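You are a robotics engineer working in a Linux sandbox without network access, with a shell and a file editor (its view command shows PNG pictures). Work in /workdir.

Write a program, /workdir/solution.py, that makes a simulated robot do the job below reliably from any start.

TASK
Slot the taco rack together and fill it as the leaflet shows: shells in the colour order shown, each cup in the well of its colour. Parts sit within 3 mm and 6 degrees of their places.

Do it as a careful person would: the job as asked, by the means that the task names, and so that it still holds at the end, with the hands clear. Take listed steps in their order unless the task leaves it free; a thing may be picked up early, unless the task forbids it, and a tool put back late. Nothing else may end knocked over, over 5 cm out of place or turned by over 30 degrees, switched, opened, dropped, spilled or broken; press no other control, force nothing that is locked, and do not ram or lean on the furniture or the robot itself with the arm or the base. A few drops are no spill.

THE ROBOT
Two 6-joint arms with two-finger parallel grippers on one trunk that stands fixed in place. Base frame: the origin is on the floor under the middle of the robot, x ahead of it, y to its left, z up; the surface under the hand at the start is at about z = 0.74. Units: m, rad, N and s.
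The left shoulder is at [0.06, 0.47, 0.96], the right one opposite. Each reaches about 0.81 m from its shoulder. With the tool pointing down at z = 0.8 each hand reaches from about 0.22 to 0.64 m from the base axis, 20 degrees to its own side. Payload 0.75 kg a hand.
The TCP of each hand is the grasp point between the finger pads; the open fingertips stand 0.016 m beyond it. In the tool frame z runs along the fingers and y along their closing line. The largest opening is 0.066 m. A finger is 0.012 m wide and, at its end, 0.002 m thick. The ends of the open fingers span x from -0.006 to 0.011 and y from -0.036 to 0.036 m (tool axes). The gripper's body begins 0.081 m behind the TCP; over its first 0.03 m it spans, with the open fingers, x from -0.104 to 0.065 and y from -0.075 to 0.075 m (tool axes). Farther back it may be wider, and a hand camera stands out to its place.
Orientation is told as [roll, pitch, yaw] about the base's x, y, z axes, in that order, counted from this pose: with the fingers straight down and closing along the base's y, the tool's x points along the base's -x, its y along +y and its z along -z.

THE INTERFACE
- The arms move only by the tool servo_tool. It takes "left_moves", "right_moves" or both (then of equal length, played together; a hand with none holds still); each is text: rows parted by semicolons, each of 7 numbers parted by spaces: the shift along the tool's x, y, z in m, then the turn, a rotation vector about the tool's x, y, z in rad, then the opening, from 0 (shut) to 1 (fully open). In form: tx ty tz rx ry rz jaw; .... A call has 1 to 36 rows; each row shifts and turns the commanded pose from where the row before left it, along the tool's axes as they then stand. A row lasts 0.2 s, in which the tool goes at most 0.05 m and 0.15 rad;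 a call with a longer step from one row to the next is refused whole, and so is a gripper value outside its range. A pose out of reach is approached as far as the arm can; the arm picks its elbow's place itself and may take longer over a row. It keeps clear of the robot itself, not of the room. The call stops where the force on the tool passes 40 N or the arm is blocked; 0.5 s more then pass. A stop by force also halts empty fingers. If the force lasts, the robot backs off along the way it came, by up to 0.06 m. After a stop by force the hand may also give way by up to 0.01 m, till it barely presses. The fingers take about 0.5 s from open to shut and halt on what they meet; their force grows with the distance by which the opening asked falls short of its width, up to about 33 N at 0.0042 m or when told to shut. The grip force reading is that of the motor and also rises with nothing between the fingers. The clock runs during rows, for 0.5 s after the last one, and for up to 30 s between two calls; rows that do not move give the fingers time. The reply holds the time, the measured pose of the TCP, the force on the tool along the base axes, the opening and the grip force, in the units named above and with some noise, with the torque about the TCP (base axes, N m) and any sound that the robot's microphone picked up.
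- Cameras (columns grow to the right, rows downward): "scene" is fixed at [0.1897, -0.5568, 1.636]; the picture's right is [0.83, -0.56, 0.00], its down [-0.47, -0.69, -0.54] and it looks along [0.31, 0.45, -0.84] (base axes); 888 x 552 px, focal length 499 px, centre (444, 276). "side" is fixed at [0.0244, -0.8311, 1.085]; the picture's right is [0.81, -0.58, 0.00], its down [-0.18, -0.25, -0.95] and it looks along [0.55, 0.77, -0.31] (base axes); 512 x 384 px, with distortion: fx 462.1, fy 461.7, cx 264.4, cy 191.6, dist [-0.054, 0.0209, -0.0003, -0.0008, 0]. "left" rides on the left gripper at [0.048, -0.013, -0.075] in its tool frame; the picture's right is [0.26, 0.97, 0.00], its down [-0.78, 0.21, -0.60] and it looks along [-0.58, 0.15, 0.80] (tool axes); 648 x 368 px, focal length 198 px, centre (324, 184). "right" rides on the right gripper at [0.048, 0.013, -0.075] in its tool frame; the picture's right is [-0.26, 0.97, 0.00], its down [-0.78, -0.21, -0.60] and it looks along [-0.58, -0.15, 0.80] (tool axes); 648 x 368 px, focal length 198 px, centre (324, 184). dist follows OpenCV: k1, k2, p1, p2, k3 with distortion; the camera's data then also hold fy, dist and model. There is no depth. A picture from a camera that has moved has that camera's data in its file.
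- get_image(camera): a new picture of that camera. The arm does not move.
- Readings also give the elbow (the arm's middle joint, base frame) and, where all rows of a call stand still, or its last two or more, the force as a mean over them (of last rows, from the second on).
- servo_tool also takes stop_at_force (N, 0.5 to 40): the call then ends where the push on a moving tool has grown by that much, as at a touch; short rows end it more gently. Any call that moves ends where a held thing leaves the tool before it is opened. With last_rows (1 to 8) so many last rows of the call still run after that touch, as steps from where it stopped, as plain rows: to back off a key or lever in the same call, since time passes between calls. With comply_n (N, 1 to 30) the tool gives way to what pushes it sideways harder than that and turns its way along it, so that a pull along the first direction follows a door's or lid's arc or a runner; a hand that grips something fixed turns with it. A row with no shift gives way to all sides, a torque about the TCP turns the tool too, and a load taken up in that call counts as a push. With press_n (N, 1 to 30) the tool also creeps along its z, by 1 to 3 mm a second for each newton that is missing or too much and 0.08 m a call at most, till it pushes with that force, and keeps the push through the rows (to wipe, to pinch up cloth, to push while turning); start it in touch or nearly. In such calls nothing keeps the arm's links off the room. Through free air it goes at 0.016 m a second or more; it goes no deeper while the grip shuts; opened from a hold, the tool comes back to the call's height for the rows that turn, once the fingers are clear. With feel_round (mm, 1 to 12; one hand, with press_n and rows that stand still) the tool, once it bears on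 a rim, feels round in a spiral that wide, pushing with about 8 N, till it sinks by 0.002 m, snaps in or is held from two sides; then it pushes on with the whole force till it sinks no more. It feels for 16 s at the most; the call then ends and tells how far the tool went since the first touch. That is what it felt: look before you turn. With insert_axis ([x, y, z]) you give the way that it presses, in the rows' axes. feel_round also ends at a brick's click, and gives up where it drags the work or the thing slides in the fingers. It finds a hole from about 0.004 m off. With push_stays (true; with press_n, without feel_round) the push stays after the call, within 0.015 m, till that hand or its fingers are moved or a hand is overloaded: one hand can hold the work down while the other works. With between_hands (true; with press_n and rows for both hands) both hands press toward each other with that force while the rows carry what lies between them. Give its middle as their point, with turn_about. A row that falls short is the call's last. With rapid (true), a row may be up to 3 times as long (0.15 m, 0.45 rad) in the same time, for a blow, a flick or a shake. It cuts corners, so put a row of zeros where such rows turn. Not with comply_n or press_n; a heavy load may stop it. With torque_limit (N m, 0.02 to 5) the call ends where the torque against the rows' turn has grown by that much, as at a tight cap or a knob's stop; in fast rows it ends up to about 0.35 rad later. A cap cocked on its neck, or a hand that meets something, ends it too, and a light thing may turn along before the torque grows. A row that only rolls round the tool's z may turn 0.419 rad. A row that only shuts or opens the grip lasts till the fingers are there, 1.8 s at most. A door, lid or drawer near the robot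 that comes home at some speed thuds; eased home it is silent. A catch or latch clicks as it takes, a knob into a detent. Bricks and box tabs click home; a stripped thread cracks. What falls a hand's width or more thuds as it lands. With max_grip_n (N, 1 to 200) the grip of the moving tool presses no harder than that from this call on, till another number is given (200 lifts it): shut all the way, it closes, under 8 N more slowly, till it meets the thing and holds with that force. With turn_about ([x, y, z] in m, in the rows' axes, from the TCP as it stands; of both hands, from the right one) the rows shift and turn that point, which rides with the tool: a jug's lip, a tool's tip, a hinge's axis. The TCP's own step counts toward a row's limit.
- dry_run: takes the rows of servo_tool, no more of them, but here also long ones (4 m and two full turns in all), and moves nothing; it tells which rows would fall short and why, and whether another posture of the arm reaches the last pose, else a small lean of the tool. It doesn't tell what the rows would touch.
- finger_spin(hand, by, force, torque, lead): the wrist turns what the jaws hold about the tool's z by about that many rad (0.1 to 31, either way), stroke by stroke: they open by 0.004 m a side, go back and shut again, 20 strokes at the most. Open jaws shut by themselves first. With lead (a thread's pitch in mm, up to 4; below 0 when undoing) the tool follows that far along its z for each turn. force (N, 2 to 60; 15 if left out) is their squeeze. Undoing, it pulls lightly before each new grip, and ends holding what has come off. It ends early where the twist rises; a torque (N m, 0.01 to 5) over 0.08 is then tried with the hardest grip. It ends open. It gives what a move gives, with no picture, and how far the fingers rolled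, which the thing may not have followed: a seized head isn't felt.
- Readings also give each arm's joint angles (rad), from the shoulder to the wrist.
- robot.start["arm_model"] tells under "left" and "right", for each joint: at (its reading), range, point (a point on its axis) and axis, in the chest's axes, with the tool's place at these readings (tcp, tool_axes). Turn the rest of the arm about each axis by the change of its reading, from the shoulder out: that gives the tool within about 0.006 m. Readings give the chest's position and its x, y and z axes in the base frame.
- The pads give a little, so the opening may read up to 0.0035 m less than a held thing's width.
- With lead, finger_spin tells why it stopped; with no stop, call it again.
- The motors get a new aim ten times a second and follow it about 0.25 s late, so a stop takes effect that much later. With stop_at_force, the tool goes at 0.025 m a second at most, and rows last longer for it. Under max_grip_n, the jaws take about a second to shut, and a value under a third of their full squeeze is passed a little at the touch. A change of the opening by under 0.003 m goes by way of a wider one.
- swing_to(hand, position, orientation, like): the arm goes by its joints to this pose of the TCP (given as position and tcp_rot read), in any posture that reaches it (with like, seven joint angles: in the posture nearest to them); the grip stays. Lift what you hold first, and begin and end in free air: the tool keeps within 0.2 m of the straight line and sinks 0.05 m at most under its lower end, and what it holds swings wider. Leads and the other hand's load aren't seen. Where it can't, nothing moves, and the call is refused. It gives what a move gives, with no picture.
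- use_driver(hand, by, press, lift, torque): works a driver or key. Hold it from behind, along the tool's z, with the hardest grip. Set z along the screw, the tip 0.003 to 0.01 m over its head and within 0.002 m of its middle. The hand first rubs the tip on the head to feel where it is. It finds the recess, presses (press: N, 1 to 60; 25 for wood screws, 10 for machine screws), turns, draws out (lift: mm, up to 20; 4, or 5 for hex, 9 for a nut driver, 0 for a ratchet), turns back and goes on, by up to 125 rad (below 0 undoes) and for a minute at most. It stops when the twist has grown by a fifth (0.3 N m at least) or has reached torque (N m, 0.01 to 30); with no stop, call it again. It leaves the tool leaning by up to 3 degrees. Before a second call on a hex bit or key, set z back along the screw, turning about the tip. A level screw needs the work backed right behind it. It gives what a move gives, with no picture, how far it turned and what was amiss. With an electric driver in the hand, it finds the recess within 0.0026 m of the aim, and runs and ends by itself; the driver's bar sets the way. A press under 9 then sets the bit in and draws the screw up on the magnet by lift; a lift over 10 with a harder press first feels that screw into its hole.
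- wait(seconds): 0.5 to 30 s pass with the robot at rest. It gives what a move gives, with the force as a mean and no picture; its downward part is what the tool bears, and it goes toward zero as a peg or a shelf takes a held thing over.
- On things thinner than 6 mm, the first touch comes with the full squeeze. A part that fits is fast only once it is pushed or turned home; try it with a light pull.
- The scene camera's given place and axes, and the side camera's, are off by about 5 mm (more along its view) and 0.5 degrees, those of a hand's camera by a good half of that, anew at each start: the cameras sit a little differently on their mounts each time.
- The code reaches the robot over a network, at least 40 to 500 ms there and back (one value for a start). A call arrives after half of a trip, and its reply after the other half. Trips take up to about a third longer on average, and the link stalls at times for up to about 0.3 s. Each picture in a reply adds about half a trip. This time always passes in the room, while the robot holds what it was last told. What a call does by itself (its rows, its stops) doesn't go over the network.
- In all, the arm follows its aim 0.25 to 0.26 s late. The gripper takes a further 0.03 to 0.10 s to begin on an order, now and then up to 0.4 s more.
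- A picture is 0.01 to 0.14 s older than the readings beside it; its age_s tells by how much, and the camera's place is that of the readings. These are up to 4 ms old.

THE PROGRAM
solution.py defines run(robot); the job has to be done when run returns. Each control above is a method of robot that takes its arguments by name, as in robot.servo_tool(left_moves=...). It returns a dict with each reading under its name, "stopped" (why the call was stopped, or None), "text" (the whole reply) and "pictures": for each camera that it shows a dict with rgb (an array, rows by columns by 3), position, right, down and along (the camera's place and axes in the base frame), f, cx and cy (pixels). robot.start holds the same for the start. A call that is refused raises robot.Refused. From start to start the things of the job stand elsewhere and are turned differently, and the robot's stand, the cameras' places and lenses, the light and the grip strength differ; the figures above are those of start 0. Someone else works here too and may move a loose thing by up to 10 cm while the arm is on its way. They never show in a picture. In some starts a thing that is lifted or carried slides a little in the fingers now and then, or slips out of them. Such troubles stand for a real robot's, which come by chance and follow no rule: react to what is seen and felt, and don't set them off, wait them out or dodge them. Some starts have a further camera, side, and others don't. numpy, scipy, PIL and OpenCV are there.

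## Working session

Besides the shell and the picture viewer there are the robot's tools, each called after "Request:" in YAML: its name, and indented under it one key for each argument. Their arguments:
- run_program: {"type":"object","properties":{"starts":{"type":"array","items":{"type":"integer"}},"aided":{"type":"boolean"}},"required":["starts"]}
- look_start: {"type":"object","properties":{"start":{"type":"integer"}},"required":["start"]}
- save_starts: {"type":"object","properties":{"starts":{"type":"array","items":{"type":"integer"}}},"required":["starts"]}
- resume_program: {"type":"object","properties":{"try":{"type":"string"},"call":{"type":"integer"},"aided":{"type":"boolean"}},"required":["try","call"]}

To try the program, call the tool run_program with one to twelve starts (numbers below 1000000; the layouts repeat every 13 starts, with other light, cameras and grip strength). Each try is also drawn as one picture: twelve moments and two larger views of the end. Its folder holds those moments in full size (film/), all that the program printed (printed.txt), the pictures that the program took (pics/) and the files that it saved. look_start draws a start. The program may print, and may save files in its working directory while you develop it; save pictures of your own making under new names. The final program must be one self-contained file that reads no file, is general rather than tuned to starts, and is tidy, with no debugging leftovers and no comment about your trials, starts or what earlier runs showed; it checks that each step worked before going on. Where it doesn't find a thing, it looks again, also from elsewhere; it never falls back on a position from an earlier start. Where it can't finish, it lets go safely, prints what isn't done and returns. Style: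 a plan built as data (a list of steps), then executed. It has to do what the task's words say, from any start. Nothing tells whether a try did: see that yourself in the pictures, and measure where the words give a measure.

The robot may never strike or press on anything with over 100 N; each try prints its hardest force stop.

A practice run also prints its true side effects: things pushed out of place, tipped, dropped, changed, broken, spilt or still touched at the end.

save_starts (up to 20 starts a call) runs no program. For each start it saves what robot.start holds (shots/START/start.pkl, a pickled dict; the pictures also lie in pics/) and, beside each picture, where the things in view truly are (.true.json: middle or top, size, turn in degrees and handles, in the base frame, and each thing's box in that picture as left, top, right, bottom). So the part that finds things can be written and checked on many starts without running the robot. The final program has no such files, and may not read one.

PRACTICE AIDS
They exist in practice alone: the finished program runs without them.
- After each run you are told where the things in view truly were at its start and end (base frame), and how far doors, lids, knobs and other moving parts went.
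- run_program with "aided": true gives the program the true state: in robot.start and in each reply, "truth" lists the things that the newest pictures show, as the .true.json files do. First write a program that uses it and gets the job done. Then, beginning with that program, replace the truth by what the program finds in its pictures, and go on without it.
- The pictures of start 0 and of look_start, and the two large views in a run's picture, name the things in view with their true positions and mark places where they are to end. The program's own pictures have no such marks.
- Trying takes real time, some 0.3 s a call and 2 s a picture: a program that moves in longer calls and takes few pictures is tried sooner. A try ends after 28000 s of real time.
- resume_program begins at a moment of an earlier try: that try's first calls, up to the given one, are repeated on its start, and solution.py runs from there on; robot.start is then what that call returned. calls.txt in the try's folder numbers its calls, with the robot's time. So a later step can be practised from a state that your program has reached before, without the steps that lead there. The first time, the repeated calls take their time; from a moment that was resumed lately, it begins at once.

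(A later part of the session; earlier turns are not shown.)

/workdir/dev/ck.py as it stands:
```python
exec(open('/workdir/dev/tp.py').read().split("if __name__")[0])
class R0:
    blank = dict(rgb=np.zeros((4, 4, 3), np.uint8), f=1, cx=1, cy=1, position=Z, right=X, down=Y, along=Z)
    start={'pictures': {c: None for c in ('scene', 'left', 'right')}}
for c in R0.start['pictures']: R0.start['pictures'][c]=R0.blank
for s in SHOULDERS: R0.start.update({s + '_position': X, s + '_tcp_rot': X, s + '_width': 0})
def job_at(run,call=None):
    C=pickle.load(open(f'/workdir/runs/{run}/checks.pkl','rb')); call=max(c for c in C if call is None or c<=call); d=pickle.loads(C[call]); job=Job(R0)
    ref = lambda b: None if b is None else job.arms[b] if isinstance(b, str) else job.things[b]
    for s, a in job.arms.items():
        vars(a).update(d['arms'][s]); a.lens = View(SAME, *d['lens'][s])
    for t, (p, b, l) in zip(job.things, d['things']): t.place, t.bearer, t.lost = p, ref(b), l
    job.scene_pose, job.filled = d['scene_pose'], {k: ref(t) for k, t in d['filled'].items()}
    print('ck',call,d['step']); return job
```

```bash
cd /workdir/dev; cat src/a_geo.py src/b_shape.py src/e_arm.py; cat ps.py; cat hook.py | head -150
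```

```text
import itertools
from collections import namedtuple
from dataclasses import dataclass

import cv2
import numpy as np
from scipy.optimize import least_squares
from scipy.spatial.transform import Rotation

# ---------------------------------------------------------------- geometry

X, Y, Z = np.eye(3)
MM = 1e-3
DEG = np.pi / 180
SAME = np.eye(4)


def turn(vector):
    """The rotation matrix of a rotation vector."""
    return cv2.Rodrigues(np.asarray(vector, float))[0]


def about(axis, angles):
    """The rotation matrices about a unit axis, for an angle or an array of them."""
    angles, skew = np.asarray(angles)[..., None, None], np.cross(np.eye(3), axis)
    return np.eye(3) + np.sin(angles) * skew + (1 - np.cos(angles)) * (skew @ skew)


def turn_of(rotation):
    """The rotation vector of a rotation matrix."""
    axis = (rotation - rotation.T)[[2, 0, 1], [1, 2, 0]] / 2
    sine, cosine = np.linalg.norm(axis), (np.trace(rotation) - 1) / 2
    if cosine < -0.9:
        return cv2.Rodrigues(rotation)[0].ravel()
    return axis * np.arctan2(sine, cosine) / max(sine, 1e-12)


def frame(position=(0, 0, 0), rotation=SAME[:3, :3]):
    """A pose, or an array of poses."""
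    poses = np.zeros(np.broadcast_shapes(np.shape(position)[:-1], rotation.shape[:-2]) + (4, 4))
    poses[..., :3, :3], poses[..., :3, 3], poses[..., 3, 3] = rotation, position, 1
    return poses


def flat(x, y, z, yaw):
    return frame(np.stack(np.broadcast_arrays(x, y, z), -1), about(Z, yaw))


def inverse(poses):
    back = np.swapaxes(poses[..., :3, :3], -1, -2)
    return frame(-(back @ poses[..., :3, 3:])[..., 0], back)


def carry(poses, points):
    """Points as a pose places them, or as each of an array of poses does."""
    shifts = poses[:3, 3] if poses.ndim == 2 else poses[..., None, :3, 3]
    return np.asarray(points) @ np.swapaxes(poses[..., :3, :3], -1, -2) + shifts


def nudged(pose, step):
    """The pose shifted by step[:3] and turned by step[3:] about its own origin, in world axes."""
    return frame(pose[:3, 3] + step[:3], turn(step[3:]) @ pose[:3, :3])


def raised(pose, height):
    return frame(Z * height) @ pose


def gap(start, end):
    """The step that nudges start onto end."""
    return np.r_[end[:3, 3] - start[:3, 3], turn_of(end[:3, :3] @ start[:3, :3].T)]


def between(start, end, share):
    return nudged(start, gap(start, end) * share)


def yaw_of(pose):
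    return np.arctan2(pose[..., 1, 0], pose[..., 0, 0])


def lean_of(pose):
    return np.arccos(np.clip(pose[2, 2], -1, 1))


def wrap(angle, period=2 * np.pi):
    return (angle + period / 2) % period - period / 2


def unit(vectors):
    return vectors / np.maximum(np.linalg.norm(vectors, axis=-1, keepdims=True), 1e-12)


def norm(vector):
    return float(np.linalg.norm(vector))


def freedom(body, pivot, sizes):
    """Steps of a body (as columns) that come of shifts and turns of given sizes in the pivot's frame."""
    axes = pivot[:3, :3]
    steps = np.zeros((6, 6))
    steps[:3, :3] = steps[3:, 3:] = axes
    steps[:3, 3:] = np.cross(axes.T, body[:3, 3] - pivot[:3, 3]).T
    return steps * np.asarray(sizes)


def cheapest(options):
    """Of tuples that begin with a cost, the cheapest."""
    return min(options, key=lambda option: option[0])


def grid(x_range, y_range, pitch):
    return np.dstack(np.meshgrid(np.arange(*x_range, pitch), np.arange(*y_range, pitch))).reshape(-1, 2)


def excess(value, limit, scale):
    """A cost that grows with the square of how far the value passes the limit."""
    return (np.maximum(value - limit, 0) / scale) ** 2


def crowding(room, least, ample):
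    """A cost that sets in below ample room, rises steeply toward the least, and is endless beyond that."""
    share = np.clip((room - least) / (ample - least), 0, 1)
    return np.where(room < least, np.inf, 3 * (1 - share) ** 2 / (share + 0.2))


# ---------------------------------------------------------------- shapes

COMPASS = unit(np.array([way for way in itertools.product((-1, 0, 1), repeat=3) if any(way)], float))


class Shape:
    """A solid as polygons, with marks spaced along the edges that a camera can make out.

    A mark holds a point, the edge's direction, the normals of the faces on its two sides,
    the way out of its colour, and whether it shows even where it is no silhouette.
    """

    def __init__(self, faces, tone=None, lines=(), spacing=1.5 * MM, creases=True):
        faces = [np.asarray(face, float) for face in faces]
        normals = [unit(np.cross(face, np.roll(face, -1, 0)).sum(0)) for face in faces]
        self.colour = tone
        self.corners = np.unique(np.vstack(faces or [np.zeros(3)]).round(6), axis=0)
        self.triangles = np.array([face[[0, i, i + 1]] for face in faces for i in range(1, len(face) - 1)])
        self.fans = np.array([len(face) - 2 for face in faces])
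        self.normals = np.array(normals)
        self.radius = np.linalg.norm(self.corners, axis=1).max()
        self.bounds = np.vstack([COMPASS, *normals[:8]])
        self.extents = (self.corners @ self.bounds.T).max(0)
        sides = {}
        for face, normal in zip(faces, normals):
            for a, b in zip(face, np.roll(face, -1, 0)):
                key = tuple(sorted((tuple(a.round(6)), tuple(b.round(6)))))
                sides.setdefault(key, []).append(normal)
        edges = [(a, b, n[0], n[1], unit(n[0] + n[1]), creases and n[0] @ n[1] < 0.5, tone, False)
                 for (a, b), n in sides.items() if tone and len(n) == 2 and n[0] @ n[1] < 0.99999]
        edges += [(a, b, normal, normal, out, True, colour, True) for a, b, normal, out, colour in lines]
        marks = []
        for a, b, *rest in edges:
            a, b = np.array(a), np.array(b)
            count = max(1, int(round(norm(b - a) / spacing)))
            marks += [(a + (b - a) * (i + 0.5) / count, (b - a) / count, *rest) for i in range(count)]
        columns = [np.array(column) for column in zip(*marks)] or [np.zeros((0, 3))] * 5 + [np.zeros(0, bool)] * 3
        self.point, self.along, self.left, self.right, self.out, self.crease, self.tone, self.painted = columns


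def prism(outline, low, high, axes=(X, Y, Z)):
    """The faces of an anticlockwise outline drawn out along the third axis."""
    under, over = (np.c_[outline, np.full(len(outline), level)] @ np.array(axes) for level in (low, high))
    walls = [[under[i - 1], under[i], over[i], over[i - 1]] for i in range(len(outline))]
    return [under[::-1], over] + walls


def plate(half, tone):
    """A flat part on edge, from the right half of its outline in mm; its origin is mid-bottom."""
    outline = np.vstack([half, np.array(half)[::-1] * [-1, 1]]) * MM
    return Shape(prism(outline, -PLATE / 2, PLATE / 2, (X, Z, -Y)), tone)


def skin(rings):
    """The faces that join rings of points, each anticlockwise seen from the next."""
    faces = [[a[i - 1], a[i], b[i], b[i - 1]] for a, b in zip(rings, rings[1:]) for i in range(len(a))]
    return faces + [rings[0][::-1], rings[-1]]


def circle(radius, centre=(0, 0), count=48):
    angles = np.arange(count) * 2 * np.pi / count
    return np.c_[np.cos(angles), np.sin(angles)] * radius + centre


def oblong(length, width, centre=(0, 0)):
    return np.array([(1, -1), (1, 1), (-1, 1), (-1, -1)]) * (length / 2, width / 2) + centre


def at_height(outline, height):
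    return np.c_[outline, np.full(len(outline), height)]


def drawn(outline, height, tone):
    """The lines round a level patch of one colour."""
    points = at_height(outline, height)
    return [(a, b, Z, unit(np.cross(b - a, Z)), tone) for a, b in zip(points, np.roll(points, -1, 0))]


def hidden(eye, points, bodies, slack=1.2 * MM):
    """Which points lie behind one of the bodies, given as (shape, pose), seen from the eye."""
    rays = points - eye
    lengths = np.linalg.norm(rays, axis=1)
    rays = rays / lengths[:, None]
    covered = np.zeros(len(points), bool)
    for shape, pose in bodies:
        centre = pose[:3, 3] - eye
        near = np.flatnonzero(~covered & (centre @ centre - (rays @ centre) ** 2 < shape.radius ** 2))
        if not len(near):
            continue
        local_eye = carry(inverse(pose), eye)
        firsts = np.cumsum(shape.fans) - shape.fans
        depths = ((shape.triangles[firsts, 0] - local_eye) * shape.normals).sum(1)
        front = depths < 0
        if not front.any():
            continue
        local = rays[near] @ pose[:3, :3]
        corners = shape.triangles[np.repeat(front, shape.fans)] - local_eye
        signs = [local @ np.cross(corners[:, i - 1], corners[:, i]).T > 0 for i in range(3)]
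        inside = ((signs[0] == signs[1]) & (signs[1] == signs[2])).astype(np.uint8)
        inside = np.add.reduceat(inside, np.cumsum(shape.fans[front]) - shape.fans[front], axis=1) % 2 == 1
        slopes = np.minimum(local @ shape.normals[front].T, -1e-9)
        covered[near] = (inside & (depths[front] / slopes < lengths[near, None] - slack)).any(1)
    return covered


def clearance(points, bodies):
    """About how far each set of points (the last but one axis) stays from the bodies."""
    least = np.ones(points.shape[:-2])
    for shape, pose in bodies:
        bounds = shape.bounds @ pose[:3, :3].T
        least = np.minimum(least, (points @ bounds.T - shape.extents - bounds @ pose[:3, 3]).max(-1).min(-1))
    return least


def spread_over(shape, spacing=0.012):
    """Points on a shape's edges, about the spacing apart."""
    shares = np.linspace(0, 1, 30)[:, None, None, None]
    points = (shape.triangles * shares + np.roll(shape.triangles, 1, 1) * (1 - shares)).reshape(-1, 3)
    return points[np.unique(np.floor(points / spacing), axis=0, return_index=True)[1]]


# ---------------------------------------------------------------- the arms

SHOULDERS = {'left': np.array([0.06, 0.47, 0.96]), 'right': np.array([0.06, -0.47, 0.96])}
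UPPER_ARM, FOREARM, HAND, CRANK = 0.30585, 0.300, 0.1997, 0.1962
JOINT_LOW = np.array([-2.9, -1.7, 0.1, -2.1, 0.27, -2.85])
JOINT_HIGH = np.array([2.9, 1.14, 3.0, 2.1, 2.12, 2.85])
JOINT_ROOM = np.array([0.2, 0.2, 0.1, 0.8, 0.33, 1.0])
REACH = 0.578
OPEN = 0.066
DOWN = np.diag([-1.0, 1.0, -1.0])
WIND_UP = np.array([5, 14, 8, 6, 6, 6]) * 1e-3
BIAS_LIMITS = np.array([0.015] * 3 + [0.03] * 3)
OFFSET_SIZES = np.array([0.02, 0.015, 0.015, 0.04, 0.04, 0.08])


class Trouble(Exception):
    """Something did not go as it should."""


def links_at(side, joints):
    """The poses of the upper arm, the forearm and the tool, each with z along it."""
    upper = frame(SHOULDERS[side], about(Z, joints[0]) @ about(Y, joints[1] + CRANK))
    fore = upper @ frame(Z * UPPER_ARM, about(Y, joints[2] - CRANK))
    hand = fore @ frame(Z * FOREARM, about(Z, joints[3]) @ about(Y, joints[4]) @ about(Z, joints[5]))
    return upper, fore, hand @ frame(Z * HAND)


def tool_at(side, joints):
    return links_at(side, joints)[2]


def wrist_of(side, tools):
    return tools[..., :3, 3] - HAND * tools[..., :3, 2] - SHOULDERS[side]


def joints_for(side, tools):
    x, y, z = np.moveaxis(wrist_of(side, tools), -1, 0)
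    bend = np.arccos(np.clip((x * x + y * y + z * z - UPPER_ARM ** 2 - FOREARM ** 2) / (2 * UPPER_ARM * FOREARM), -1, 1))
    swing = np.arctan2(y, x)
    lift = np.arctan2(np.hypot(x, y), z) - np.arctan2(FOREARM * np.sin(bend), UPPER_ARM + FOREARM * np.cos(bend))
    hand = about(Y, -lift - bend) @ about(Z, -swing) @ tools[..., :3, :3]
    return np.stack([swing, lift - CRANK, bend + CRANK, np.arctan2(hand[..., 1, 2], hand[..., 0, 2]),
                     np.arccos(np.clip(hand[..., 2, 2], -1, 1)), np.arctan2(hand[..., 2, 1], -hand[..., 2, 0])], -1)


def strain(side, tools, spare=0.0):
    """How awkward poses are for the arm; endless where it can't take them, even with the spare share of its margins."""
    stretch = np.linalg.norm(wrist_of(side, tools), axis=-1)
    costs, near = np.full(stretch.shape, np.inf), stretch < REACH + 0.01 * spare
    joints = joints_for(side, tools[near])
    rooms = np.minimum(joints - JOINT_LOW, JOINT_HIGH - joints)
    costs[near] = crowding(REACH - stretch[near], -0.01 * spare, 0.03) + crowding(rooms, -0.07 * spare, JOINT_ROOM).sum(-1)
    return costs


def smooth(side, poses):
    """Whether the arm can go through the poses with no joint having to jump."""
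    return abs(np.diff(joints_for(side, np.array(poses)), axis=0)).max(initial=0) < 0.4


def within_reach(side, tool):
    """The pose, drawn toward the shoulder as far as the arm's length asks."""
    wrist = wrist_of(side, tool)
    over = norm(wrist[:2]) - np.sqrt(max((REACH - MM) ** 2 - wrist[2] ** 2, 0))
    return frame(np.r_[-unit(wrist[:2]) * max(over, 0), 0]) @ tool


def lag(joints, way):
    """How far each joint's aim must lead it, against weight and friction, when it turns that way."""
    out = UPPER_ARM * np.sin(joints[1] + CRANK) + FOREARM * np.sin(joints[1] + joints[2])
    return (np.array([0, 1.5 - 43 * out, -4, 0, 0, 0]) + way * np.array([2, 2 + 27 * out, 6.7, 3.3, 3, 2])) * 1e-3


def pointing(position, heading, tilt=0.0):
    """A tool pose with the camera behind it, looking along the heading, and the fingers tilted that way."""
    return frame(position, about(Z, heading) @ about(Y, -tilt) @ DOWN)


def twist_and_lean(side, tool):
    """The tool's turn about the vertical, counted round from the arm's bearing, and its lean within that."""
    rotation = tool[:3, :3] @ DOWN
    wrist = wrist_of(side, tool)
    bearing = np.arctan2(wrist[1], wrist[0])
    twist = bearing + wrap(np.arctan2(rotation[1, 0] - rotation[0, 1], rotation[0, 0] + rotation[1, 1]) - bearing)
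    return np.r_[twist, turn_of(about(Z, -twist) @ rotation)]


def shares(count):
    """Shares of a way that start and end gently."""
    return (1 - np.cos(np.pi * np.arange(1, count + 1) / count)) / 2


def line(start, end, pace=0.02):
    """Poses on the straight way between two, with at most about pace metres from one to the next."""
    step = gap(start, end)
    count = int(np.ceil(1.5 * max(norm(step[:3]), 0.3 * norm(step[3:]), 1e-6) / pace))
    return [nudged(start, step * share) for share in shares(count)]


def steady_line(start, end, pace):
    """Poses on the straight way between two, evenly spaced."""
    step = gap(start, end)
    count = int(np.ceil(max(norm(step[:3]), 0.15 * norm(step[3:]), 1e-6) / pace))
    return [nudged(start, step * (index + 1) / count) for index in range(count)]


def route(side, start, end, pace=0.03):
    """Poses on a way that stays within reach and unwinds the wrist; what is upright at both ends stays so."""
    ends = np.array([np.r_[(wrist_of(side, tool) + SHOULDERS[side])[:2], tool[2, 3], twist_and_lean(side, tool)]
                     for tool in (start, end)])
    step = ends[1] - ends[0]
    length = max(norm(step[:3]), norm(end[:3, 3] - start[:3, 3]), 0.3 * norm(step[3:]), 1e-6)
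    poses = []
    for share in shares(int(np.ceil(1.5 * length / pace))):
        x, y, z, twist, *lean = ends[0] + step * share
        rotation = about(Z, twist) @ turn(lean) @ DOWN
< truncated lines 364-497 >
... the fingers in its pictures; also the share of edges that agree."""
    drawn_at, rng, fits = drawn_mount(side), np.random.default_rng(0), []
    for picture in pictures:
        picture.pose, picture.blockers = drawn_at, []
    wide = freedom(SAME, drawn_at, [2.5 * MM] * 3 + [0.25 * DEG] * 3)
    for attempt in range(16):
        picture, edges = pictures[attempt % len(pictures)], pair(FINGER_EDGES, widths[attempt % len(pictures)])
        if attempt < 2:
            rough = search(picture, edges, SAME, wide, rng=rng, reaches=(8, 7, 6, 5, 4, 3, 2, 2))
        else:
            rough = search(picture, edges, nudged(SAME, wide @ rng.standard_normal(6)), wide / 2, rng=rng)
        pose, slack, supports = SAME, wide, []
        for picture, width in zip(pictures, widths):
            fit = refine(picture, pair(FINGER_EDGES, width), pose, slack, rough)
            pose, rough, slack = fit.pose, fit.pose, np.linalg.cholesky(fit.spread)
            supports.append(fit.support)
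        fits.append((inverse(pose) @ drawn_at, np.mean(supports)))
        if fits[-1][1] > 0.8:
            break
    return max(fits, key=lambda fit: fit[1])


def find_offsets(sightings, board):
    """The offsets of both arms' joint readings, the board's pose, and the misfit of each sighting of it.

    A sighting holds the side, the joint readings and the board's pose in the tool frame.
    """
    def unpack(values):
        offsets = dict(zip(SHOULDERS, values[:12].reshape(2, 6) * OFFSET_SIZES))
        return offsets, nudged(board, np.r_[values[12:14] * 12 * MM, 0, 0, 0, values[14] * 2 * DEG])

    def misfits(values):
        offsets, pose = unpack(values)
        return np.array([gap(tool_at(side, joints + offsets[side]), pose @ inverse(seen))
                         for side, joints, seen in sightings]) / ([0.6 * MM] * 3 + [0.2 * DEG] * 3)

    values = least_squares(lambda v: np.r_[misfits(v).ravel(), v], np.zeros(15), loss='soft_l1').x
    return (*unpack(values), np.sqrt((misfits(values) ** 2).mean(1)))
"""plan-only simulator: python ps.py LEVEL n...   (n%13 = layout; LEVEL 0 plain, 1 shaken, 2 strongly shaken)"""
exec(open('/workdir/dev/ck.py').read())
import builtins
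TT={0:(52,-61),1:(52,-67),2:(53,-67),3:(53.5,-58),4:(52,-59),5:(51,-64),6:(52,-51),7:(51,-61),8:(53,-66),9:(53,-63),10:(52,-62),11:(57,-47),12:(53,-61)}
LEV=int(sys.argv[1]); T=[]; rng=None; VERB=len(sys.argv)==3
def ev(s):
    T.append(s)
    if VERB: builtins.print(s,flush=True)
def print(*a): ev('!'+' '.join(map(str,a))[:90]+'!')
xy=lambda p:'(%.0f,%.0f,%.0f)'%(p[0,3]*100,p[1,3]*100,yaw_of(p)/DEG)
def shake(p,mm,deg): return flat(*(p[:2,3]+rng.normal(0,mm*MM,2)),TABLE,yaw_of(p)+rng.normal(0,deg*DEG))
def send(a,aims): a.joints=joints_for(a.side,a.goal)
def jaws(a,w,wait=True):
    a.jaw=w/OPEN; a.width=w if w else a.grab
def swing(a,p): a.goal=p; a.on_track=True; send(a,0)
Arm.send,Arm.set_jaws,Arm.swing=send,jaws,swing; Arm.look=lambda a:None; Arm.settle=lambda a,p,*k:a.shift(p); Arm.relax=lambda a:None
Job.survey=lambda j,*a:None; Job.calibrate=lambda j:j.withdraw(); Job.holds=lambda *a:True; Job.measure=lambda *a:.9; Job.sits=lambda *a,**k:True
Job.pictures_of_rack=lambda *a:[]; Job.close_look=lambda *a:[]
Job.sight=lambda j,*a,**k:np.zeros(6)
class Sc:
    def tone(s,*a): return np.ones((4,4),np.float32)
    def project(s,p): return np.full(p.shape[:-1]+(2,),2.)
    def shows(s,p): return np.ones(len(p),bool)
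def watch(j,arm,thing,pose,bodies=()): j.park(arm); return True
Job.watch=watch
def lower(j,arm,thing,w,place):
    for st in thing.kind.stages:
        for o in st.way: arm.shift(j.tool_for(thing,place@o))
    arm.shift(j.tool_for(thing,place@nudged(SAME,rng.normal(0,1,6)*(.001,.0005,0,0,0,.01))))
    c=awkwardness(arm.side,arm.goal[None],thing.kind.release,j.surroundings(thing))[0]
    ev('>%.0f'%c); return True
Job.lower=lower
def wrapm(name,before=None,after=None):
    f=getattr(Job,name)
    def g(j,*a,**k):
        if before: before(j,*a)
        r=f(j,*a,**k)
        if after: after(j,*a)
        return r
    setattr(Job,name,g)
def short(t): return t.kind.name[0]+t.kind.name.split()[1][0]
def bpick(j,t,c): j.arms[c.side].grab=np.mean(t.kind.widths); ev('%s:%s%d/%.0f'%(short(t),c.side[0].upper(),c.grip,c.cost)); N['lift']+=t.kind.cradle>0; N['worst']=max(N['worst'],c.cost)
def apick(j,t,c): t.place=t.place@nudged(SAME,rng.normal(0,1,6)*(.0015,0,.0015,0,.02,0))
wrapm('pick',bpick,apick)
def aput(j,a,t,p): t.place=shake(t.place,2,1.5); ev('put'+xy(t.pose))
wrapm('put_down',None,aput)
def atug(j,t,s,g): t.place=shake(t.place,3,3); ev(('DRAW' if g.closed<OPEN else 'TUG')+xy(t.pose)); N['tug']+=1
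wrapm('tug',None,atug)
def bpull(j,h): j.arms[h.side].grab=.02
def apull(j,h): j.board.place=shake(j.board.place,4,1.5); ev('HAUL%s%d'%(h.side[0].upper(),h.steps)+xy(j.board.pose)); N['haul']+=1
wrapm('pull',bpull,apull)
def fits(j,t):
    o=[x.body for x in j.things if x.root is not t]
    return clearance(carry(t.pose,t.kind.points),o)>.012 and .24<t.pose[0,3]<.78
def setup(j,n):
    b,h,l,p=world(n%13); j.scene=Sc()
    for t,s in zip([j.board,j.holder,j.bystanders[1]],(b,h,l)): t.place,t.lost=s.place,False
    j.bystanders[0].place,j.bystanders[0].lost=flat(*np.array(TT[n%13])/100,TABLE,0),False
    sh=[x.place for x in p[4:8]]; rng.shuffle(sh)
    for t,s in zip(j.parts[4:],sh+[x.place for x in p[8:]]): t.place,t.lost=s,False
    for t in [j.board,j.holder]+j.parts[4:]:
        P=t.place
        for k in range(30):
            t.place=shake(P,*[(3,1),(10,6),(25,15 if t in(j.board,j.holder) else 40)][LEV])
            if fits(j,t): break
        else: t.place=P
    for a in j.arms.values(): a.goal=pointing((.35,.2*a.sign,1.),0); a.on_track=True; a.width=OPEN; send(a,0)
PLAN[0]=Step("cal",Job.withdraw); R0.Refused=KeyError; _i=Job.__init__
for n in map(int,sys.argv[2:]):
    rng=np.random.default_rng(n); T.clear(); N=dict(lift=0,tug=0,haul=0,worst=0); t0=time.time()
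    Job.__init__=lambda j,r:(_i(j,r),setup(j,n),globals().update(J=j))[0]
    run(R0); ok='is built' in T[-1]; tr=sum(x[0]=='!' for x in T)-1
    builtins.print(n,n%13,"OK" if ok else "FAIL","trouble",tr,*["%s %d"%kv for kv in N.items()],"maxleave",max([float(x[1:]) for x in T if x[0]==">"]+[0]),"%.0fs"%(time.time()-t0),*(["\n   "," ".join(k for k,g in itertools.groupby(T[:-1]))[:700]] if tr or not ok or N["haul"]>4 or N["lift"]>8 else []),flush=True)


# ---------------------------------------------------------------- development harness
import pickle, time, traceback, builtins
np.set_printoptions(linewidth=220, suppress=True, precision=1)
LOG, NOTES, CALLS, STATE, VIEWS = [], [], [0], {'truth': [], 'clock': 0, 'job': None}, []
STOP_AFTER = None


def note(*a):
    NOTES.append('[%d %.0fs] ' % (CALLS[0], STATE['clock']) + ' '.join(('%.2f' % x) if isinstance(x, float) else str(x) for x in a))


def print(*a):
    note('PRINT', *a); builtins.print(*a)


class Spy:
    def __init__(s, robot):
        s.robot, s.start, s.Refused = robot, robot.start, robot.Refused
        LOG.append(('start', {}, robot.start))

    def __getattr__(s, name):
        def call(**k):
            r = getattr(s.robot, name)(**k)
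            CALLS[0] += 1
            STATE['clock'] = r.get('clock', STATE['clock'])
            if name == 'get_image': STATE['truth'] = r.get('truth') or []
            if r.get('stopped'): note('STOPPED', r['stopped'])
            for l in r['text'].split('\n'):
                if 'sound' in l or 'heard' in l: note('SOUND', l)
            keep = dict(r)
            if r.get('pictures'):
                keep['pictures'] = {c: {**d, 'rgb': cv2.imencode('.png', np.asarray(d['rgb']))[1]} for c, d in r['pictures'].items()}
            LOG.append((name, k, keep))
            return r
        return call


TRUE_NAME = {'board': 'taco board', 'holder': 'slotted holder', 'yellow shell': 'taco shell', 'purple shell': 'taco shell',
             'red cup': 'salsa cup', 'green cup': 'guacamole cup'}


def tpose(t):
    y = t['yaw'] * DEG + (np.pi / 2 if t['name'] in ('cross foot', 'taco shell', 'slotted holder') else 0)
    return flat(*t['centre'], y)


def versus(thing, pose=None):
    """estimate minus truth, in the thing's axes"""
    pose = thing.pose if pose is None else pose
    c = pose @ frame(thing.kind.middle)
    ts = [t for t in STATE['truth'] if t['name'] == TRUE_NAME.get(thing.kind.name, thing.kind.name)]
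    if not ts: return 'T?'
    t = min(ts, key=lambda t: norm(c[:3, 3] - t['centre']))
    d = (c[:3, 3] - t['centre']) @ c[:3, :3]
    return 'T%s y%.0f t%s' % (np.round(d * 1e3).astype(int), wrap(yaw_of(c) - yaw_of(tpose(t)), np.pi) / DEG * (len(thing.kind.twins) < 3), t['tilt'])


def show(step):
    return '%s%s' % (step[:3] * 1e3, step[3:] / DEG)


def spy_on(owner, name, after, before=None):
    inner = getattr(owner, name) if not isinstance(owner, dict) else owner[name]
    def outer(*a, **k):
        token = before(*a, **k) if before else None
        r = inner(*a, **k)
        after(r, token, *a, **k)
        return r
    if isinstance(owner, dict): owner[name] = outer
    else: setattr(owner, name, outer)


def snap(job, picture, thing, tag):
    pictures = picture if isinstance(picture, list) else [picture]
    for p in pictures:
        VIEWS.append(dict(call=p.call, camera=p.camera, pose=p.pose.copy(), gain=p.gain_, tag=tag, thing=job.things.index(thing),
                          blockers=[([k for k, s in NAMED.items() if s is sh][0], q) for sh, q in p.blockers],
                          things=[(t.kind.name, t.pose.copy()) for t in job.things]))


NAMED = {'f1': FINGERS[1], 'f-1': FINGERS[-1], 'palm': PALM, 'wrist': WRIST, 'link': LINK, 'trunk': TRUNK[0]}
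G_ = globals()
nothing = lambda *a, **k: None
def tagpic(r, _, arm):
    r.call, r.camera, r.gain_ = CALLS[0], arm.side, arm.gain
spy_on(Arm, 'look', tagpic)
spy_on(Job, '__init__', lambda r, _, job, robot: STATE.update(job=job))
spy_on(Bench, 'candidates', lambda r, _, job, pic, th, *a: note('  cand', th.kind.name, ' | '.join('%.2f %s %s' % (m, np.round(p[:2, 3] * 100).astype(int), versus(th, p)) for m, p in sorted(r, key=lambda o: -o[0]) if m > .2)))
spy_on(Bench, 'fit_near', lambda r, _, job, arm, pic, th, guess, *a: note('  fit', arm.side[0], th.kind.name, 'merit', float(r[0]), 'sup', r[1].support, r[1].count, show(gap(guess, r[1].pose)), versus(th, r[1].pose)))
spy_on(Bench, 'sight', lambda r, _, job, arm, pic, th, *a, **k: snap(job, pic, th, 'sight'))
spy_on(Bench, 'anchor', lambda r, old, job, arm, pic: r or note('  anchor failed', arm.side))
def after_measure(r, old, job, th, pics, slack):
    snap(job, pics, th, 'measure')
    near = min((s for s in SEATS if s.kind is th.kind), key=lambda s: norm((job.board.pose @ s.place)[:3, 3] - th.pose[:3, 3]))
    off = min((gap(SAME, inverse(job.board.pose @ near.place @ tw) @ th.pose) for tw in th.kind.twins), key=lambda g: norm(g[3:]))
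    note('  meas', th.kind.name, len(pics), 'sup', float(r), 'd', show(gap(SAME, inverse(old) @ th.place)), ('seat ' + show(off)) if norm(off[:3]) < .08 else '', versus(th), 'B', versus(job.board))
spy_on(Bench, 'measure', after_measure, lambda job, th, *a: th.place)
spy_on(Arm, 'settle', lambda r, c, arm, pose, *a: note('  settle', arm.side[0], CALLS[0] - c, show(gap(pose, arm.pose)), 'bias', show(arm.bias)), lambda *a: CALLS[0])
spy_on(Job, 'tug', nothing, lambda job, th, side, tug: note('tug', th.kind.name, side, th.pose[:2, 3] * 100, yaw_of(th.pose) / DEG, 'tilt', np.arccos(-tug.way[0][2, 2]) / DEG, 'draw' * (tug.closed < OPEN)))
spy_on(Arm, 'swing', nothing, lambda arm, p: note('swing', arm.side))
spy_on(Arm, 'set_jaws', lambda r, _, arm, w, **k: w in (0, CRADLE) and note('  shut', arm.width * 1e3, show(gap(arm.goal, arm.pose))))
spy_on(G_, 'find_mount', lambda r, _, side, *a: note('mount', side, float(r[1]), show(gap(drawn_mount(side), r[0]))))
spy_on(G_, 'find_offsets', lambda r, _, s, b: len(s) % 5 or note('offsets', r[0]['left'] * 1e3, r[0]['right'] * 1e3, r[2]))
spy_on(G_, 'plan_haul', lambda r, _, *a: note('haul', r and (round(float(r.cost), 1), r.way[-1][:2, 3] * 100, round(yaw_of(r.way[-1]) / DEG), r.side, r.pinch[1:], int(r.steps), [t.kind.name for t in r.in_the_way])))
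spy_on(Job, 'pick', nothing, lambda job, th, c: note('pick', th.kind.name, c.side, 'cost', float(c.cost), 'grip', int(c.grip), th.pose[:2, 3] * 100))
spy_on(Job, 'put_down', nothing, lambda job, arm, th, p: note('put down', th.kind.name, p[:2, 3] * 100))
spy_on(Job, 'let_go', nothing, lambda job, arm, th, p: note('let go'))
spy_on(Job, 'lower', lambda r, *a: note('lowered', r), lambda *a: note('lower'))
spy_on(Bench, 'watch', lambda r, _, job, arm, th, pose, *a: note('watch', r, 'range', norm((arm.pose @ arm.mount)[:3, 3] - pose[:3, 3]), carry(inverse(pose), (arm.pose @ arm.mount)[:3, 3]) * 100))
CHECKS, RESUME = {}, None
def checkpoint(job, step):
    ref = lambda b: None if b is None else b.side if isinstance(b, Arm) else job.things.index(b)
    CHECKS[CALLS[0]] = pickle.dumps(dict(step=step.name, call=CALLS[0], scene_pose=job.scene_pose,
        arms={s: {k: v for k, v in vars(a).items() if k not in ('robot', 'lens')} for s, a in job.arms.items()},
        lens={s: (a.lens.f, a.lens.centre, a.lens.size) for s, a in job.arms.items()},
        things=[(t.place, ref(t.bearer), t.lost) for t in job.things], filled={k: ref(t) for k, t in job.filled.items()}))
def restore(job, d):
    ref = lambda b: None if b is None else job.arms[b] if isinstance(b, str) else job.things[b]
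    for s, a in job.arms.items():
        vars(a).update(d['arms'][s]); a.lens = View(SAME, *d['lens'][s])
    for t, (p, b, l) in zip(job.things, d['things']): t.place, t.bearer, t.lost = p, ref(b), l
    job.scene_pose, job.filled = d['scene_pose'], {k: ref(t) for k, t in d['filled'].items()}
    LOG.extend([LOG[0]] * d['call']); CALLS[0] = d['call']
    job.overview()
def before_step(job, step, *a):
    if RESUME and not CHECKS: restore(job, RESUME)
    STATE['step'] = step
    checkpoint(job, step)
    note('STEP', step.name)
    if STOP_AFTER is not None and STOP_AFTER in STATE.get('last', ''): raise SystemExit
    STATE['last'] = step.name
spy_on(Job, 'sits', lambda r, _, job, th, seat, *a, **k: note('SITS', seat.name, r))
spy_on(Job, 'recover', lambda r, _, job, **k: (checkpoint(job, STATE['step']), note('RECOVERED')))
spy_on(Job, 'set_in', nothing, lambda job, *a: (checkpoint(job, STATE['step']), note('SET_IN')))
spy_on(G_, 'carry_out', nothing, before_step)
real_run = run


def end_state(spy):
    truth = spy.get_image(camera='scene').get('truth')
    if not truth: return
    boards = [t for t in truth if t['name'] == 'taco board']
    if not boards: return builtins.print('END no board')
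    B = flat(*boards[0]['centre'][:2], TABLE, boards[0]['yaw'] * DEG)
    if STATE['job'] and abs(wrap(yaw_of(B) - yaw_of(STATE['job'].board.pose))) > 2: B = B @ HALF_TURNS[1]
    out = []
    for seat in SEATS:
        c = carry(seat.place, seat.kind.middle)
```

```bash
cd /workdir/dev; sed -n 275,290p src/h_bench.py; sed -n 1,135p src/i_job.py
```

```text
                self.sight(arm, arm.look(), self.board, ROUGHLY, wobble=(10, 6, 4, 3, 3)[count])
                sightings.append((arm.side, arm.joints, inverse(arm.pose) @ self.board.pose))
                offsets, self.board.place, misfits = find_offsets(sightings, level(board))
                for each in self.arms.values():
                    each.offsets, each.goal = offsets[each.side], tool_at(each.side, joints_for(each.side, each.goal)
                                                                          + offsets[each.side] - each.offsets)
            self.park(arm)
        if np.median(misfits.reshape(2, -1), axis=1).max() > 3:
            raise Trouble('the views of the board disagree')
        board, picture = self.board.pose, self.overview()
        slack = freedom(board, self.scene_pose, [8 * MM, 8 * MM, 15 * MM] + [0.7 * DEG] * 3)
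        fits = [refine(picture, [(BOARD, SAME)], board, slack, start) for start in
                (seen_from_afar, search(picture, [(BOARD, SAME)], board, slack))]
        self.scene_pose = board @ inverse(max(fits, key=lambda fit: fit.count).pose) @ self.scene_pose
        for thing in self.things:
            thing.lost = thing.bearer is None and thing is not self.board


# ---------------------------------------------------------------- the job

SPOTS = grid((0.24, 0.5), (-0.42, 0.43), 0.025)
WIGGLE = np.array([(0, 1.5), (0, -1.5), (1.5, 0), (-1.5, 0), (0, 0)]) * MM
LOOSE = np.array([1.5 * MM, 1.5 * MM, 1.5 * MM, 2 * DEG, 1.5 * DEG, 1 * DEG])
SEATED = np.array([2 * MM, 1 * MM, 0, 2 * DEG, 0, 1 * DEG])
MOST_ASKEW = 5.3 * DEG
AWKWARD = 12.0
ELBOW_ROOM = Shape(prism(circle(0.2, count=8), 0, 0.1))


class Job(Bench):
    def __init__(self, robot):
        super().__init__(robot)
        self.filled = {}

    def open_seats(self):
        return [seat for seat in SEATS if seat.name not in self.filled]

    def spare_parts(self):
        return [thing for thing in self.parts if thing not in self.filled.values()]

    def left_in(self, seat):
        """The parts that were let go in a seat but are not known to sit well."""
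        return [thing for thing in self.spare_parts()
                if thing.kind is seat.kind and thing.bearer is self.board and norm(gap(thing.place, seat.place)[:2]) < 0.03]

    # ------------------------------------------------------------ taking and leaving

    def close_in(self, arm, thing, grip, jaws, top, leeway=5 * MM):
        """Bring the open fingers to a grip on a thing, looking at it from above and from just over its top."""
        root, tool = thing.root, thing.pose @ grip
        arm.set_jaws(OPEN, wait=False)
        self.travel(arm, within_reach(arm.side, raised(tool @ frame((0.02, 0, -0.04)), 0.06)), [tool])
        moved = self.sight(arm, arm.look(), root, ROUGHLY)
        if norm(moved[:2]) > 0.02 or abs(moved[5]) * (len(root.kind.twins) < 3) > 10 * DEG:
            raise Trouble(f'the {root.kind.name} has been moved')
        out = Z * (top + 0.012 - carry(grip, TIP)[2])
        arm.set_jaws(jaws, wait=False)
        for _ in range(3):
            above = frame(out) @ thing.pose @ grip
            arm.shift(above)
            picture = arm.look()
            moved = self.sight(arm, picture, root, NEARLY)
            if norm(moved[:2]) > 0.02:
                raise Trouble(f'the {root.kind.name} has been moved')
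            if thing is not root:
                self.measure(thing, [picture], freedom(thing.pose, thing.pose, [2 * MM, 0.7 * MM, 0.5 * MM, DEG, 0.3 * DEG, 0.3 * DEG]))
            if norm(moved[:2]) < 5 * MM:
                break
        tool = thing.pose @ grip
        arm.settle(frame(out) @ tool, 1.2 * MM)
        arm.shift(tool, 0.008)
        if norm(gap(arm.pose, tool)[:3]) > leeway:
            arm.shift(frame(out) @ tool)
            raise Trouble(f'the fingers met something on the way to the {thing.kind.name}')

    def pick(self, thing, choice):
        arm, kind = self.arms[choice.side], thing.kind
        self.close_in(arm, thing, choice.tool, kind.jaws, 2 * kind.middle[2])
        arm.set_jaws(kind.cradle)
        if not kind.widths[0] < arm.width < kind.widths[1]:
            raise Trouble(f'the fingers missed the {kind.name}')
        thing.place, thing.bearer = inverse(kind.grips.held[choice.grip]), arm
        arm.shift(within_reach(arm.side, raised(arm.goal, 0.055 if kind.cradle else 0.04)), 0.01)
        if not self.holds(arm, thing):
            raise Trouble(f'the {kind.name} did not come up')
        return arm

    def measure_load(self, arm, thing, pictures):
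        thing.place = squared(thing.place)
        pads = frame(carry(arm.pose, TIP), thing.pose[:3, :3])
        play = freedom(thing.pose, pads, thing.kind.play * np.repeat([MM, DEG], 3))
        return self.measure(thing, pictures, np.c_[play, arm.wobble(thing.pose, 0.4)])

    def holds(self, arm, thing):
        """Whether the hand has the thing: the opening tells, but what hangs loosely must also be seen."""
        support = self.measure_load(arm, thing, [arm.look()])
        return thing.kind.widths[0] < arm.width < thing.kind.widths[1] and (support > LIKELY or not thing.kind.cradle)

    def grip_on(self, thing):
        """The tool's pose in a held thing's frame. What hangs can't be levelled by the hand, so it counts as level."""
        tool = thing.bearer.goal
        pose = tool @ thing.place
        return inverse(flat(*pose[:3, 3], yaw_of(pose)) if thing.kind.cradle else pose) @ tool

    def best_twin(self, arm, thing, pose):
        """The pose, or its twin, at which the arm best leaves what it holds."""
        poses = pose @ thing.kind.twins
        costs = awkwardness(arm.side, poses @ self.grip_on(thing), thing.kind.release, self.surroundings(thing))
        if np.isinf(costs.min()):
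            costs = strain(arm.side, poses @ self.grip_on(thing), spare=0.5)
        if np.isinf(costs.min()):
            raise Trouble(f'the {arm.side} arm cannot leave the {thing.kind.name} there')
        return poses[costs.argmin()]

    def let_go(self, arm, thing, bearer):
        if not thing.kind.cradle:
            arm.relax()
        thing.put(thing.pose, bearer)
        for jaws, rise in ((thing.kind.release, 0.012), (thing.kind.jaws, 0.038)):
            arm.set_jaws(jaws)
            arm.shift(within_reach(arm.side, raised(arm.goal, rise)), 0.008)

    def put_down(self, arm, thing, pose):
        tool = self.best_twin(arm, thing, pose) @ self.grip_on(thing)
        self.travel(arm, within_reach(arm.side, raised(tool, 0.025)), [tool])
        arm.shift(raised(tool, -7 * MM if thing.kind.cradle else -3 * MM), 0.006)
        self.let_go(arm, thing, None)
        thing.place = level(thing.place)

    def tug(self, thing, side, tug):
        arm = self.arms[side]
        self.close_in(arm, thing, tug.way[0], tug.jaws, 2 * thing.kind.middle[2])
        arm.set_jaws(tug.closed)
        stops = [arm.goal, *(thing.pose @ tug.way[1:])]
        arm.follow([pose for a, b in zip(stops, stops[1:]) for pose in steady_line(a, b, 0.005)])
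        arm.set_jaws(tug.jaws)
        thing.place = level(thing.pose @ tug.after)
        arm.shift(within_reach(side, raised(arm.goal, 0.08)), 0.015)
        arm.set_jaws(OPEN)
        self.sight(arm, arm.look(), thing, ROUGHLY * 1.5)

    def free_poses(self, thing, reserved=()):
        """Poses at which a thing could stand on bare table, clear of the others and of the reserved bodies."""
        ring = np.vstack([circle(radius, count=12) for radius in (0.03, 0.06)])
        points = np.array([at_height(ring + spot, TABLE) for spot in SPOTS])
        bare = lookup(self.scene.tone('table'), self.scene.project(points)) > 0.3
        bare |= ~self.scene.shows(points.reshape(-1, 3)).reshape(bare.shape)
        yaws = np.arange(0, 2 * np.pi / len(thing.kind.twins), 15 * DEG)
        poses = flat(*SPOTS[bare.mean(1) > 0.85].T[..., None], TABLE, yaws).reshape(-1, 4, 4)
        return poses[clearance(carry(poses, thing.kind.points), [*self.bodies(thing), *reserved]) > 0.035]
```

```bash
cd /workdir/dev; export OMP_NUM_THREADS=1 OPENBLAS_NUM_THREADS=1; sed -n 118,255p src/e_arm.py; for n in 146 145; do /usr/bin/time -v python ps.py 0 $n $n 2>&1 | egrep "OK|FAIL|Maximum res|User time"; done
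```

```text
        rotation = about(Z, twist) @ turn(lean) @ DOWN
        poses.append(within_reach(side, frame((x + HAND * rotation[0, 2], y + HAND * rotation[1, 2], z), rotation)))
    return poses


def joint_route(side, start, end, pace=0.08):
    """Poses on the way on which all joints turn evenly."""
    first, last = joints_for(side, np.array([start, end]))
    count = int(np.ceil(1.5 * max(*abs(last - first) * (1.6, 1.6, 1.2, 1, 1, 0.8), 1e-6) / pace))
    return [tool_at(side, first + (last - first) * share) for share in shares(count)]


def drawn_mount(side):
    s = 1 if side == 'left' else -1
    return camera_pose({'position': (0.0482, -0.0126 * s, -0.0745), 'right': (0.2560 * s, 0.9667, 0),
                        'down': (-0.7757, 0.2053 * s, -0.5968), 'along': (-0.5769, 0.1528 * s, 0.8024)})


class Arm:
    """One arm with its camera. Poses are true ones: the offsets of the joints' readings are allowed for."""

    def __init__(self, robot, side):
        self.robot, self.side, self.sign = robot, side, 1 if side == 'left' else -1
        self.offsets, self.bias, self.way = np.zeros(6), np.zeros(6), np.zeros(6)
        self.mount, self.gain, self.jaw = drawn_mount(side), None, 1.0
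        self.lens = Picture(robot.start['pictures'][side], SAME)
        self.read(robot.start)
        self.lose_track()

    def read(self, reply):
        roll, pitch, yaw = reply[self.side + '_tcp_rot']
        self.reading = frame(reply[self.side + '_position'], about(Z, yaw) @ about(Y, pitch) @ about(X, roll) @ DOWN)
        self.joints = joints_for(self.side, self.reading)
        self.width = reply[self.side + '_width']

    def lose_track(self):
        """Go on from the measured pose, where the robot's commanded pose isn't known."""
        self.aim, self.goal, self.passed, self.on_track = self.reading, self.pose, self.joints, False

    def swing(self, pose):
        """Go to a pose by the joints, through free air; the commanded pose is known again after that."""
        joints = joints_for(self.side, pose) - self.offsets
        aim = tool_at(self.side, joints + lag(joints, 0))
        orientation = Rotation.from_matrix(aim[:3, :3] @ DOWN).as_euler('xyz')
        posture = np.insert(joints * (-self.sign, 1, 1, -self.sign, 1, -self.sign), 2, 0)
        self.read(self.robot.swing_to(hand=self.side, position=aim[:3, 3].tolist(), orientation=orientation.tolist(),
                                      like=posture.tolist()))
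        self.aim, self.goal, self.passed, self.bias, self.on_track = aim, pose, joints, np.zeros(6), True

    @property
    def pose(self):
        return tool_at(self.side, self.joints + self.offsets)

    @property
    def bodies(self):
        upper, fore, tool = links_at(self.side, self.joints + self.offsets)
        return [(LINK, upper), (LINK, fore)] + hand_bodies(self.width, tool)

    def send(self, aims):
        """Command the poses, one a row, and take the readings after them."""
        rows, last = [], self.aim
        for aim in aims:
            step = gap(last, aim)
            count = int(np.ceil(max(norm(step[:3]) / 0.048, norm(step[3:]) / 0.145, 1e-9)))
            for _ in range(count):
                local = (step.reshape(2, 3) @ last[:3, :3]).ravel() / count
                last = nudged(last, step / count)
                rows.append((' '.join(f'{value:.6f}' for value in (*local, self.jaw)), last))
        for first in range(0, len(rows), 36):
            texts, poses = zip(*rows[first:first + 36])
            reply = self.robot.servo_tool(**{self.side + '_moves': ';'.join(texts)})
            self.read(reply)
            self.aim = poses[-1]
            if reply['stopped'] or 'out of reach' in reply['text']:
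                self.lose_track()
                raise Trouble(f'the {self.side} arm stopped: {reply["stopped"] or "out of reach"}')

    def follow(self, poses):
        """Go through the poses, leading each joint by its lag."""
        if np.isinf(strain(self.side, np.array(poses[-1:]), spare=1)).any() or not smooth(self.side, poses):
            raise Trouble(f'the {self.side} arm cannot reach there')
        aims = []
        for pose in poses:
            wanted = joints_for(self.side, nudged(pose, self.bias)) - self.offsets
            moves = abs(wanted - self.passed) > 1.5e-3
            self.way = np.where(moves, np.sign(wanted - self.passed), self.way)
            self.passed = np.where(moves, wanted, self.passed)
            aims.append(tool_at(self.side, wanted + lag(wanted, self.way)))
        self.goal = poses[-1]
        self.send(aims)

    def shift(self, pose, pace=0.02):
        self.follow(line(self.goal, pose, pace))

    def settle(self, pose, tolerance, tries=5):
        """Bring the hand within the tolerance of a pose in free air, each joint set to carry on downward."""
        joints = joints_for(self.side, pose)
        wind_up = WIND_UP * np.where(joints_for(self.side, raised(pose, -0.01)) - joints < -1.5e-3, -1, 1)
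        run_in = [tool_at(self.side, joints - wind_up * share) for share in (1, 1, 0.6, 0.3, 0.1, 0)]
        for attempt in range(tries):
            self.follow(line(self.goal, run_in[0], 0.012)[:-1] + run_in)
            miss = gap(self.pose, pose)
            if max(norm(miss[:3] * (1, 1, 0.4)), norm(miss[3:] * (0.05, 0.05, 0.12))) < tolerance * (1 + attempt / 5):
                return
            self.bias = np.clip(self.bias + (0.8 if attempt == 0 else 0.55) * miss, -BIAS_LIMITS, BIAS_LIMITS)

    def relax(self):
        """Stop pushing sideways on what the hand touches, and press down on it only lightly."""
        pose = raised(self.pose, -1.5 * MM)
        self.passed = joints_for(self.side, nudged(pose, self.bias)) - self.offsets
        self.follow([pose])

    def set_jaws(self, width, wait=True):
        self.jaw = float(np.clip(width / OPEN, 0, 1))
        if wait:
            self.send([self.aim] * 2)

    def view_from(self, tool):
        return View(tool @ self.mount, self.lens.f, self.lens.centre, self.lens.size, [*pair(FINGERS, OPEN, tool), TRUNK])

    def look(self):
        reply = self.robot.get_image(camera=self.side)
        data, camera = reply['pictures'][self.side], self.pose @ self.mount
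        blockers = [*pair(FINGERS, self.width, self.pose), TRUNK]
        if self.gain is None:
            self.gain = Picture(data, camera, blockers=blockers).table_gain()
        return Picture(data, camera, self.gain, blockers)

    def wobble(self, pose, scale=1.0):
        """How far a pose that this hand's camera sees may be off through the hand's own pose."""
        return freedom(pose, self.pose, [0.7 * MM] * 3 + [0.25 * DEG] * 3) * scale


def find_mount(side, pictures, widths):
    """Where a camera truly sits on its hand, from the fingers in its pictures; also the share of edges that agree."""
    drawn_at, rng, fits = drawn_mount(side), np.random.default_rng(0), []
    for picture in pictures:
        picture.pose, picture.blockers = drawn_at, []
```

```bash
cd /workdir/dev; export OMP_NUM_THREADS=1 OPENBLAS_NUM_THREADS=1; echo 'import resource; builtins.print("peak MB", resource.getrusage(resource.RUSAGE_SELF).ru_maxrss//1024)' >> ps.py; cat ck.py; for n in 146 145; do python ps.py 0 $n 2>&1 | tail -2 & done; wait; sed -n 150,200p hook.py; cat src/c_kit.py | sed -n 60,100p
```

```text
exec(open('/workdir/dev/tp.py').read().split("if __name__")[0])
class R0:
    blank = dict(rgb=np.zeros((4, 4, 3), np.uint8), f=1, cx=1, cy=1, position=Z, right=X, down=Y, along=Z)
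    start={'pictures': {c: None for c in ('scene', 'left', 'right')}}
for c in R0.start['pictures']: R0.start['pictures'][c]=R0.blank
for s in SHOULDERS: R0.start.update({s + '_position': X, s + '_tcp_rot': X, s + '_width': 0})
def job_at(run,call=None):
    C=pickle.load(open(f'/workdir/runs/{run}/checks.pkl','rb')); call=max(c for c in C if call is None or c<=call); d=pickle.loads(C[call]); job=Job(R0)
    ref = lambda b: None if b is None else job.arms[b] if isinstance(b, str) else job.things[b]
    for s, a in job.arms.items():
        vars(a).update(d['arms'][s]); a.lens = View(SAME, *d['lens'][s])
    for t, (p, b, l) in zip(job.things, d['things']): t.place, t.bearer, t.lost = p, ref(b), l
    job.scene_pose, job.filled = d['scene_pose'], {k: ref(t) for k, t in d['filled'].items()}
    print('ck',call,d['step']); return job
146 3 OK trouble 0 lift 5 tug 2 haul 2 worst 8 maxleave 1.0 82s
peak MB 1665
145 2 OK trouble 0 lift 4 tug 0 haul 2 worst 3 maxleave 2.0 90s
peak MB 1675
        c = carry(seat.place, seat.kind.middle)
        ts = [t for t in truth if t['name'] == TRUE_NAME.get(seat.kind.name, seat.kind.name)]
        if not ts: out.append('?'); continue
        t = min(ts, key=lambda t: norm(carry(inverse(B), t['centre']) - c))
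        d = (carry(inverse(B), t['centre']) - c) * 1e3
        y = wrap(yaw_of(tpose(t)) - yaw_of(B @ seat.place), np.pi) / DEG * (len(seat.kind.twins) < 3)
        out.append('--' if norm(d) > 30 else '%.0f,%.0f,%.0f' % tuple(d) + ('y%.0f' % y if abs(y) > 2.5 else '') + ('t%d' % t['tilt'] if t['tilt'] > 2 else '') + '!' * (norm(d) > 3 or abs(y) > 6 or t['tilt'] > 6))
    print('END ' + ' '.join(out).replace('-0', '0'))


def run(robot):
    t = time.time()
    try:
        spy = Spy(robot)
        if RESUME:
            del PLAN[:[s.name for s in PLAN].index(RESUME['step'])]
            blank = dict(rgb=np.zeros((4, 4, 3), np.uint8), f=1, cx=1, cy=1, position=Z, right=X, down=Y, along=Z)
            spy.start = {'pictures': {c: blank for c in ('scene', 'left', 'right')}}
            for s in SHOULDERS: spy.start.update({s + '_position': X, s + '_tcp_rot': X, s + '_width': 0})
        real_run(spy)
        end_state(spy)
    except SystemExit:
        pass
    except Exception:
        note(traceback.format_exc())
        builtins.print(traceback.format_exc()[-500:])
    note('wall %.0f cpu %.0f' % (time.time() - t, time.process_time()))
    builtins.print(NOTES[-1])
    if not G_.get('REPLAY'):
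        pickle.dump(LOG, open('log.pkl', 'wb'))
        pickle.dump(VIEWS, open('views.pkl', 'wb'))
        pickle.dump(CHECKS, open('checks.pkl', 'wb'))
        open('notes.txt', 'w').write('\n'.join(NOTES) + '\n')
    """A finger, a little oversize, with its tip's inner edge in the plane y = 0."""
    sections = [(17, -2.5, 9.5, -0.7, 2.7), (-24, -17, 17, 2.8, 20.2), (-38, -22, 20.5, 4.3, 25),
                (-42.5, -24, 25, 4.8, 26.5), (-49, -26, 28.5, 5.3, 26.5), (-56, -28, 28, 6, 26.5),
                (-61, -28, 23, 6.3, 27), (-72, -28, 23, 6.3, 40)]
    rings = [np.array([(back, inner, z), (back, outer, z), (front, outer, z), (front, inner, z)]) * [1, side, 1] * MM
             for z, back, front, inner, outer in sections]
    return Shape(skin([ring[::side] for ring in rings]))


def make_finger_edges(side):
    """The straight edges of a finger that its hand's camera sees against the table."""
    edges = [((-3.01, 0.26, 11.58), (-24.58, 6.23, -48.26), -X), ((9.03, 4.56, 10.41), (15.9, 19.15, -23.42), X + Y / 3),
             ((24.12, 8.71, -44.31), (23.95, 20.05, -42.66), X + Z), ((7.43, 0.01, 15.73), (-0.07, -0.2, 15.32), Z),
             ((5.98, 7.36, -55.81), (13.88, 7.56, -55.74), Z)]
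    mirror = np.array([1, side, 1])
    return Shape([], lines=[(a * mirror * MM, b * mirror * MM, X - Z, out * mirror, 'grey') for a, b, out in edges],
                 spacing=0.7 * MM)


FINGERS = {side: make_finger(side) for side in (1, -1)}
FINGER_EDGES = {side: make_finger_edges(side) for side in (1, -1)}
PALM = Shape(prism(oblong(0.169, 0.150, (-0.0195, 0)), -0.130, -0.081))
WRIST = Shape(prism(circle(0.055, count=8), -0.260, -0.130))
LINK = Shape(prism(circle(0.05, count=8), -0.04, 0.33))
TRUNK = (Shape(prism(oblong(0.4, 1.6, (TABLE_FRONT - 0.2, 0)), TABLE, 0.838)), SAME)
FURNITURE = [(Shape(prism(oblong(2, 3), TABLE - 0.04, TABLE)), SAME), TRUNK]
PALM_POINTS = np.vstack([spread_over(PALM, 0.03), WRIST.corners])
FINGER_POINTS = np.array([(3 + side * (5 + 0.28 * back), 2 + 0.39 * back, 15.5 - back)
                          for back in np.arange(0, 70, 7) for side in (-1, 1)]) * MM


def pair(fingers, width, tool=SAME):
    return [(shape, tool @ frame(Y * side * width / 2)) for side, shape in fingers.items()]


def hand_bodies(width, tool):
    return pair(FINGERS, width, tool) + [(PALM, tool), (WRIST, tool)]


def finger_points(width):
    return np.vstack([(FINGER_POINTS + Y * width / 2) * (1, side, 1) for side in (1, -1)])
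```

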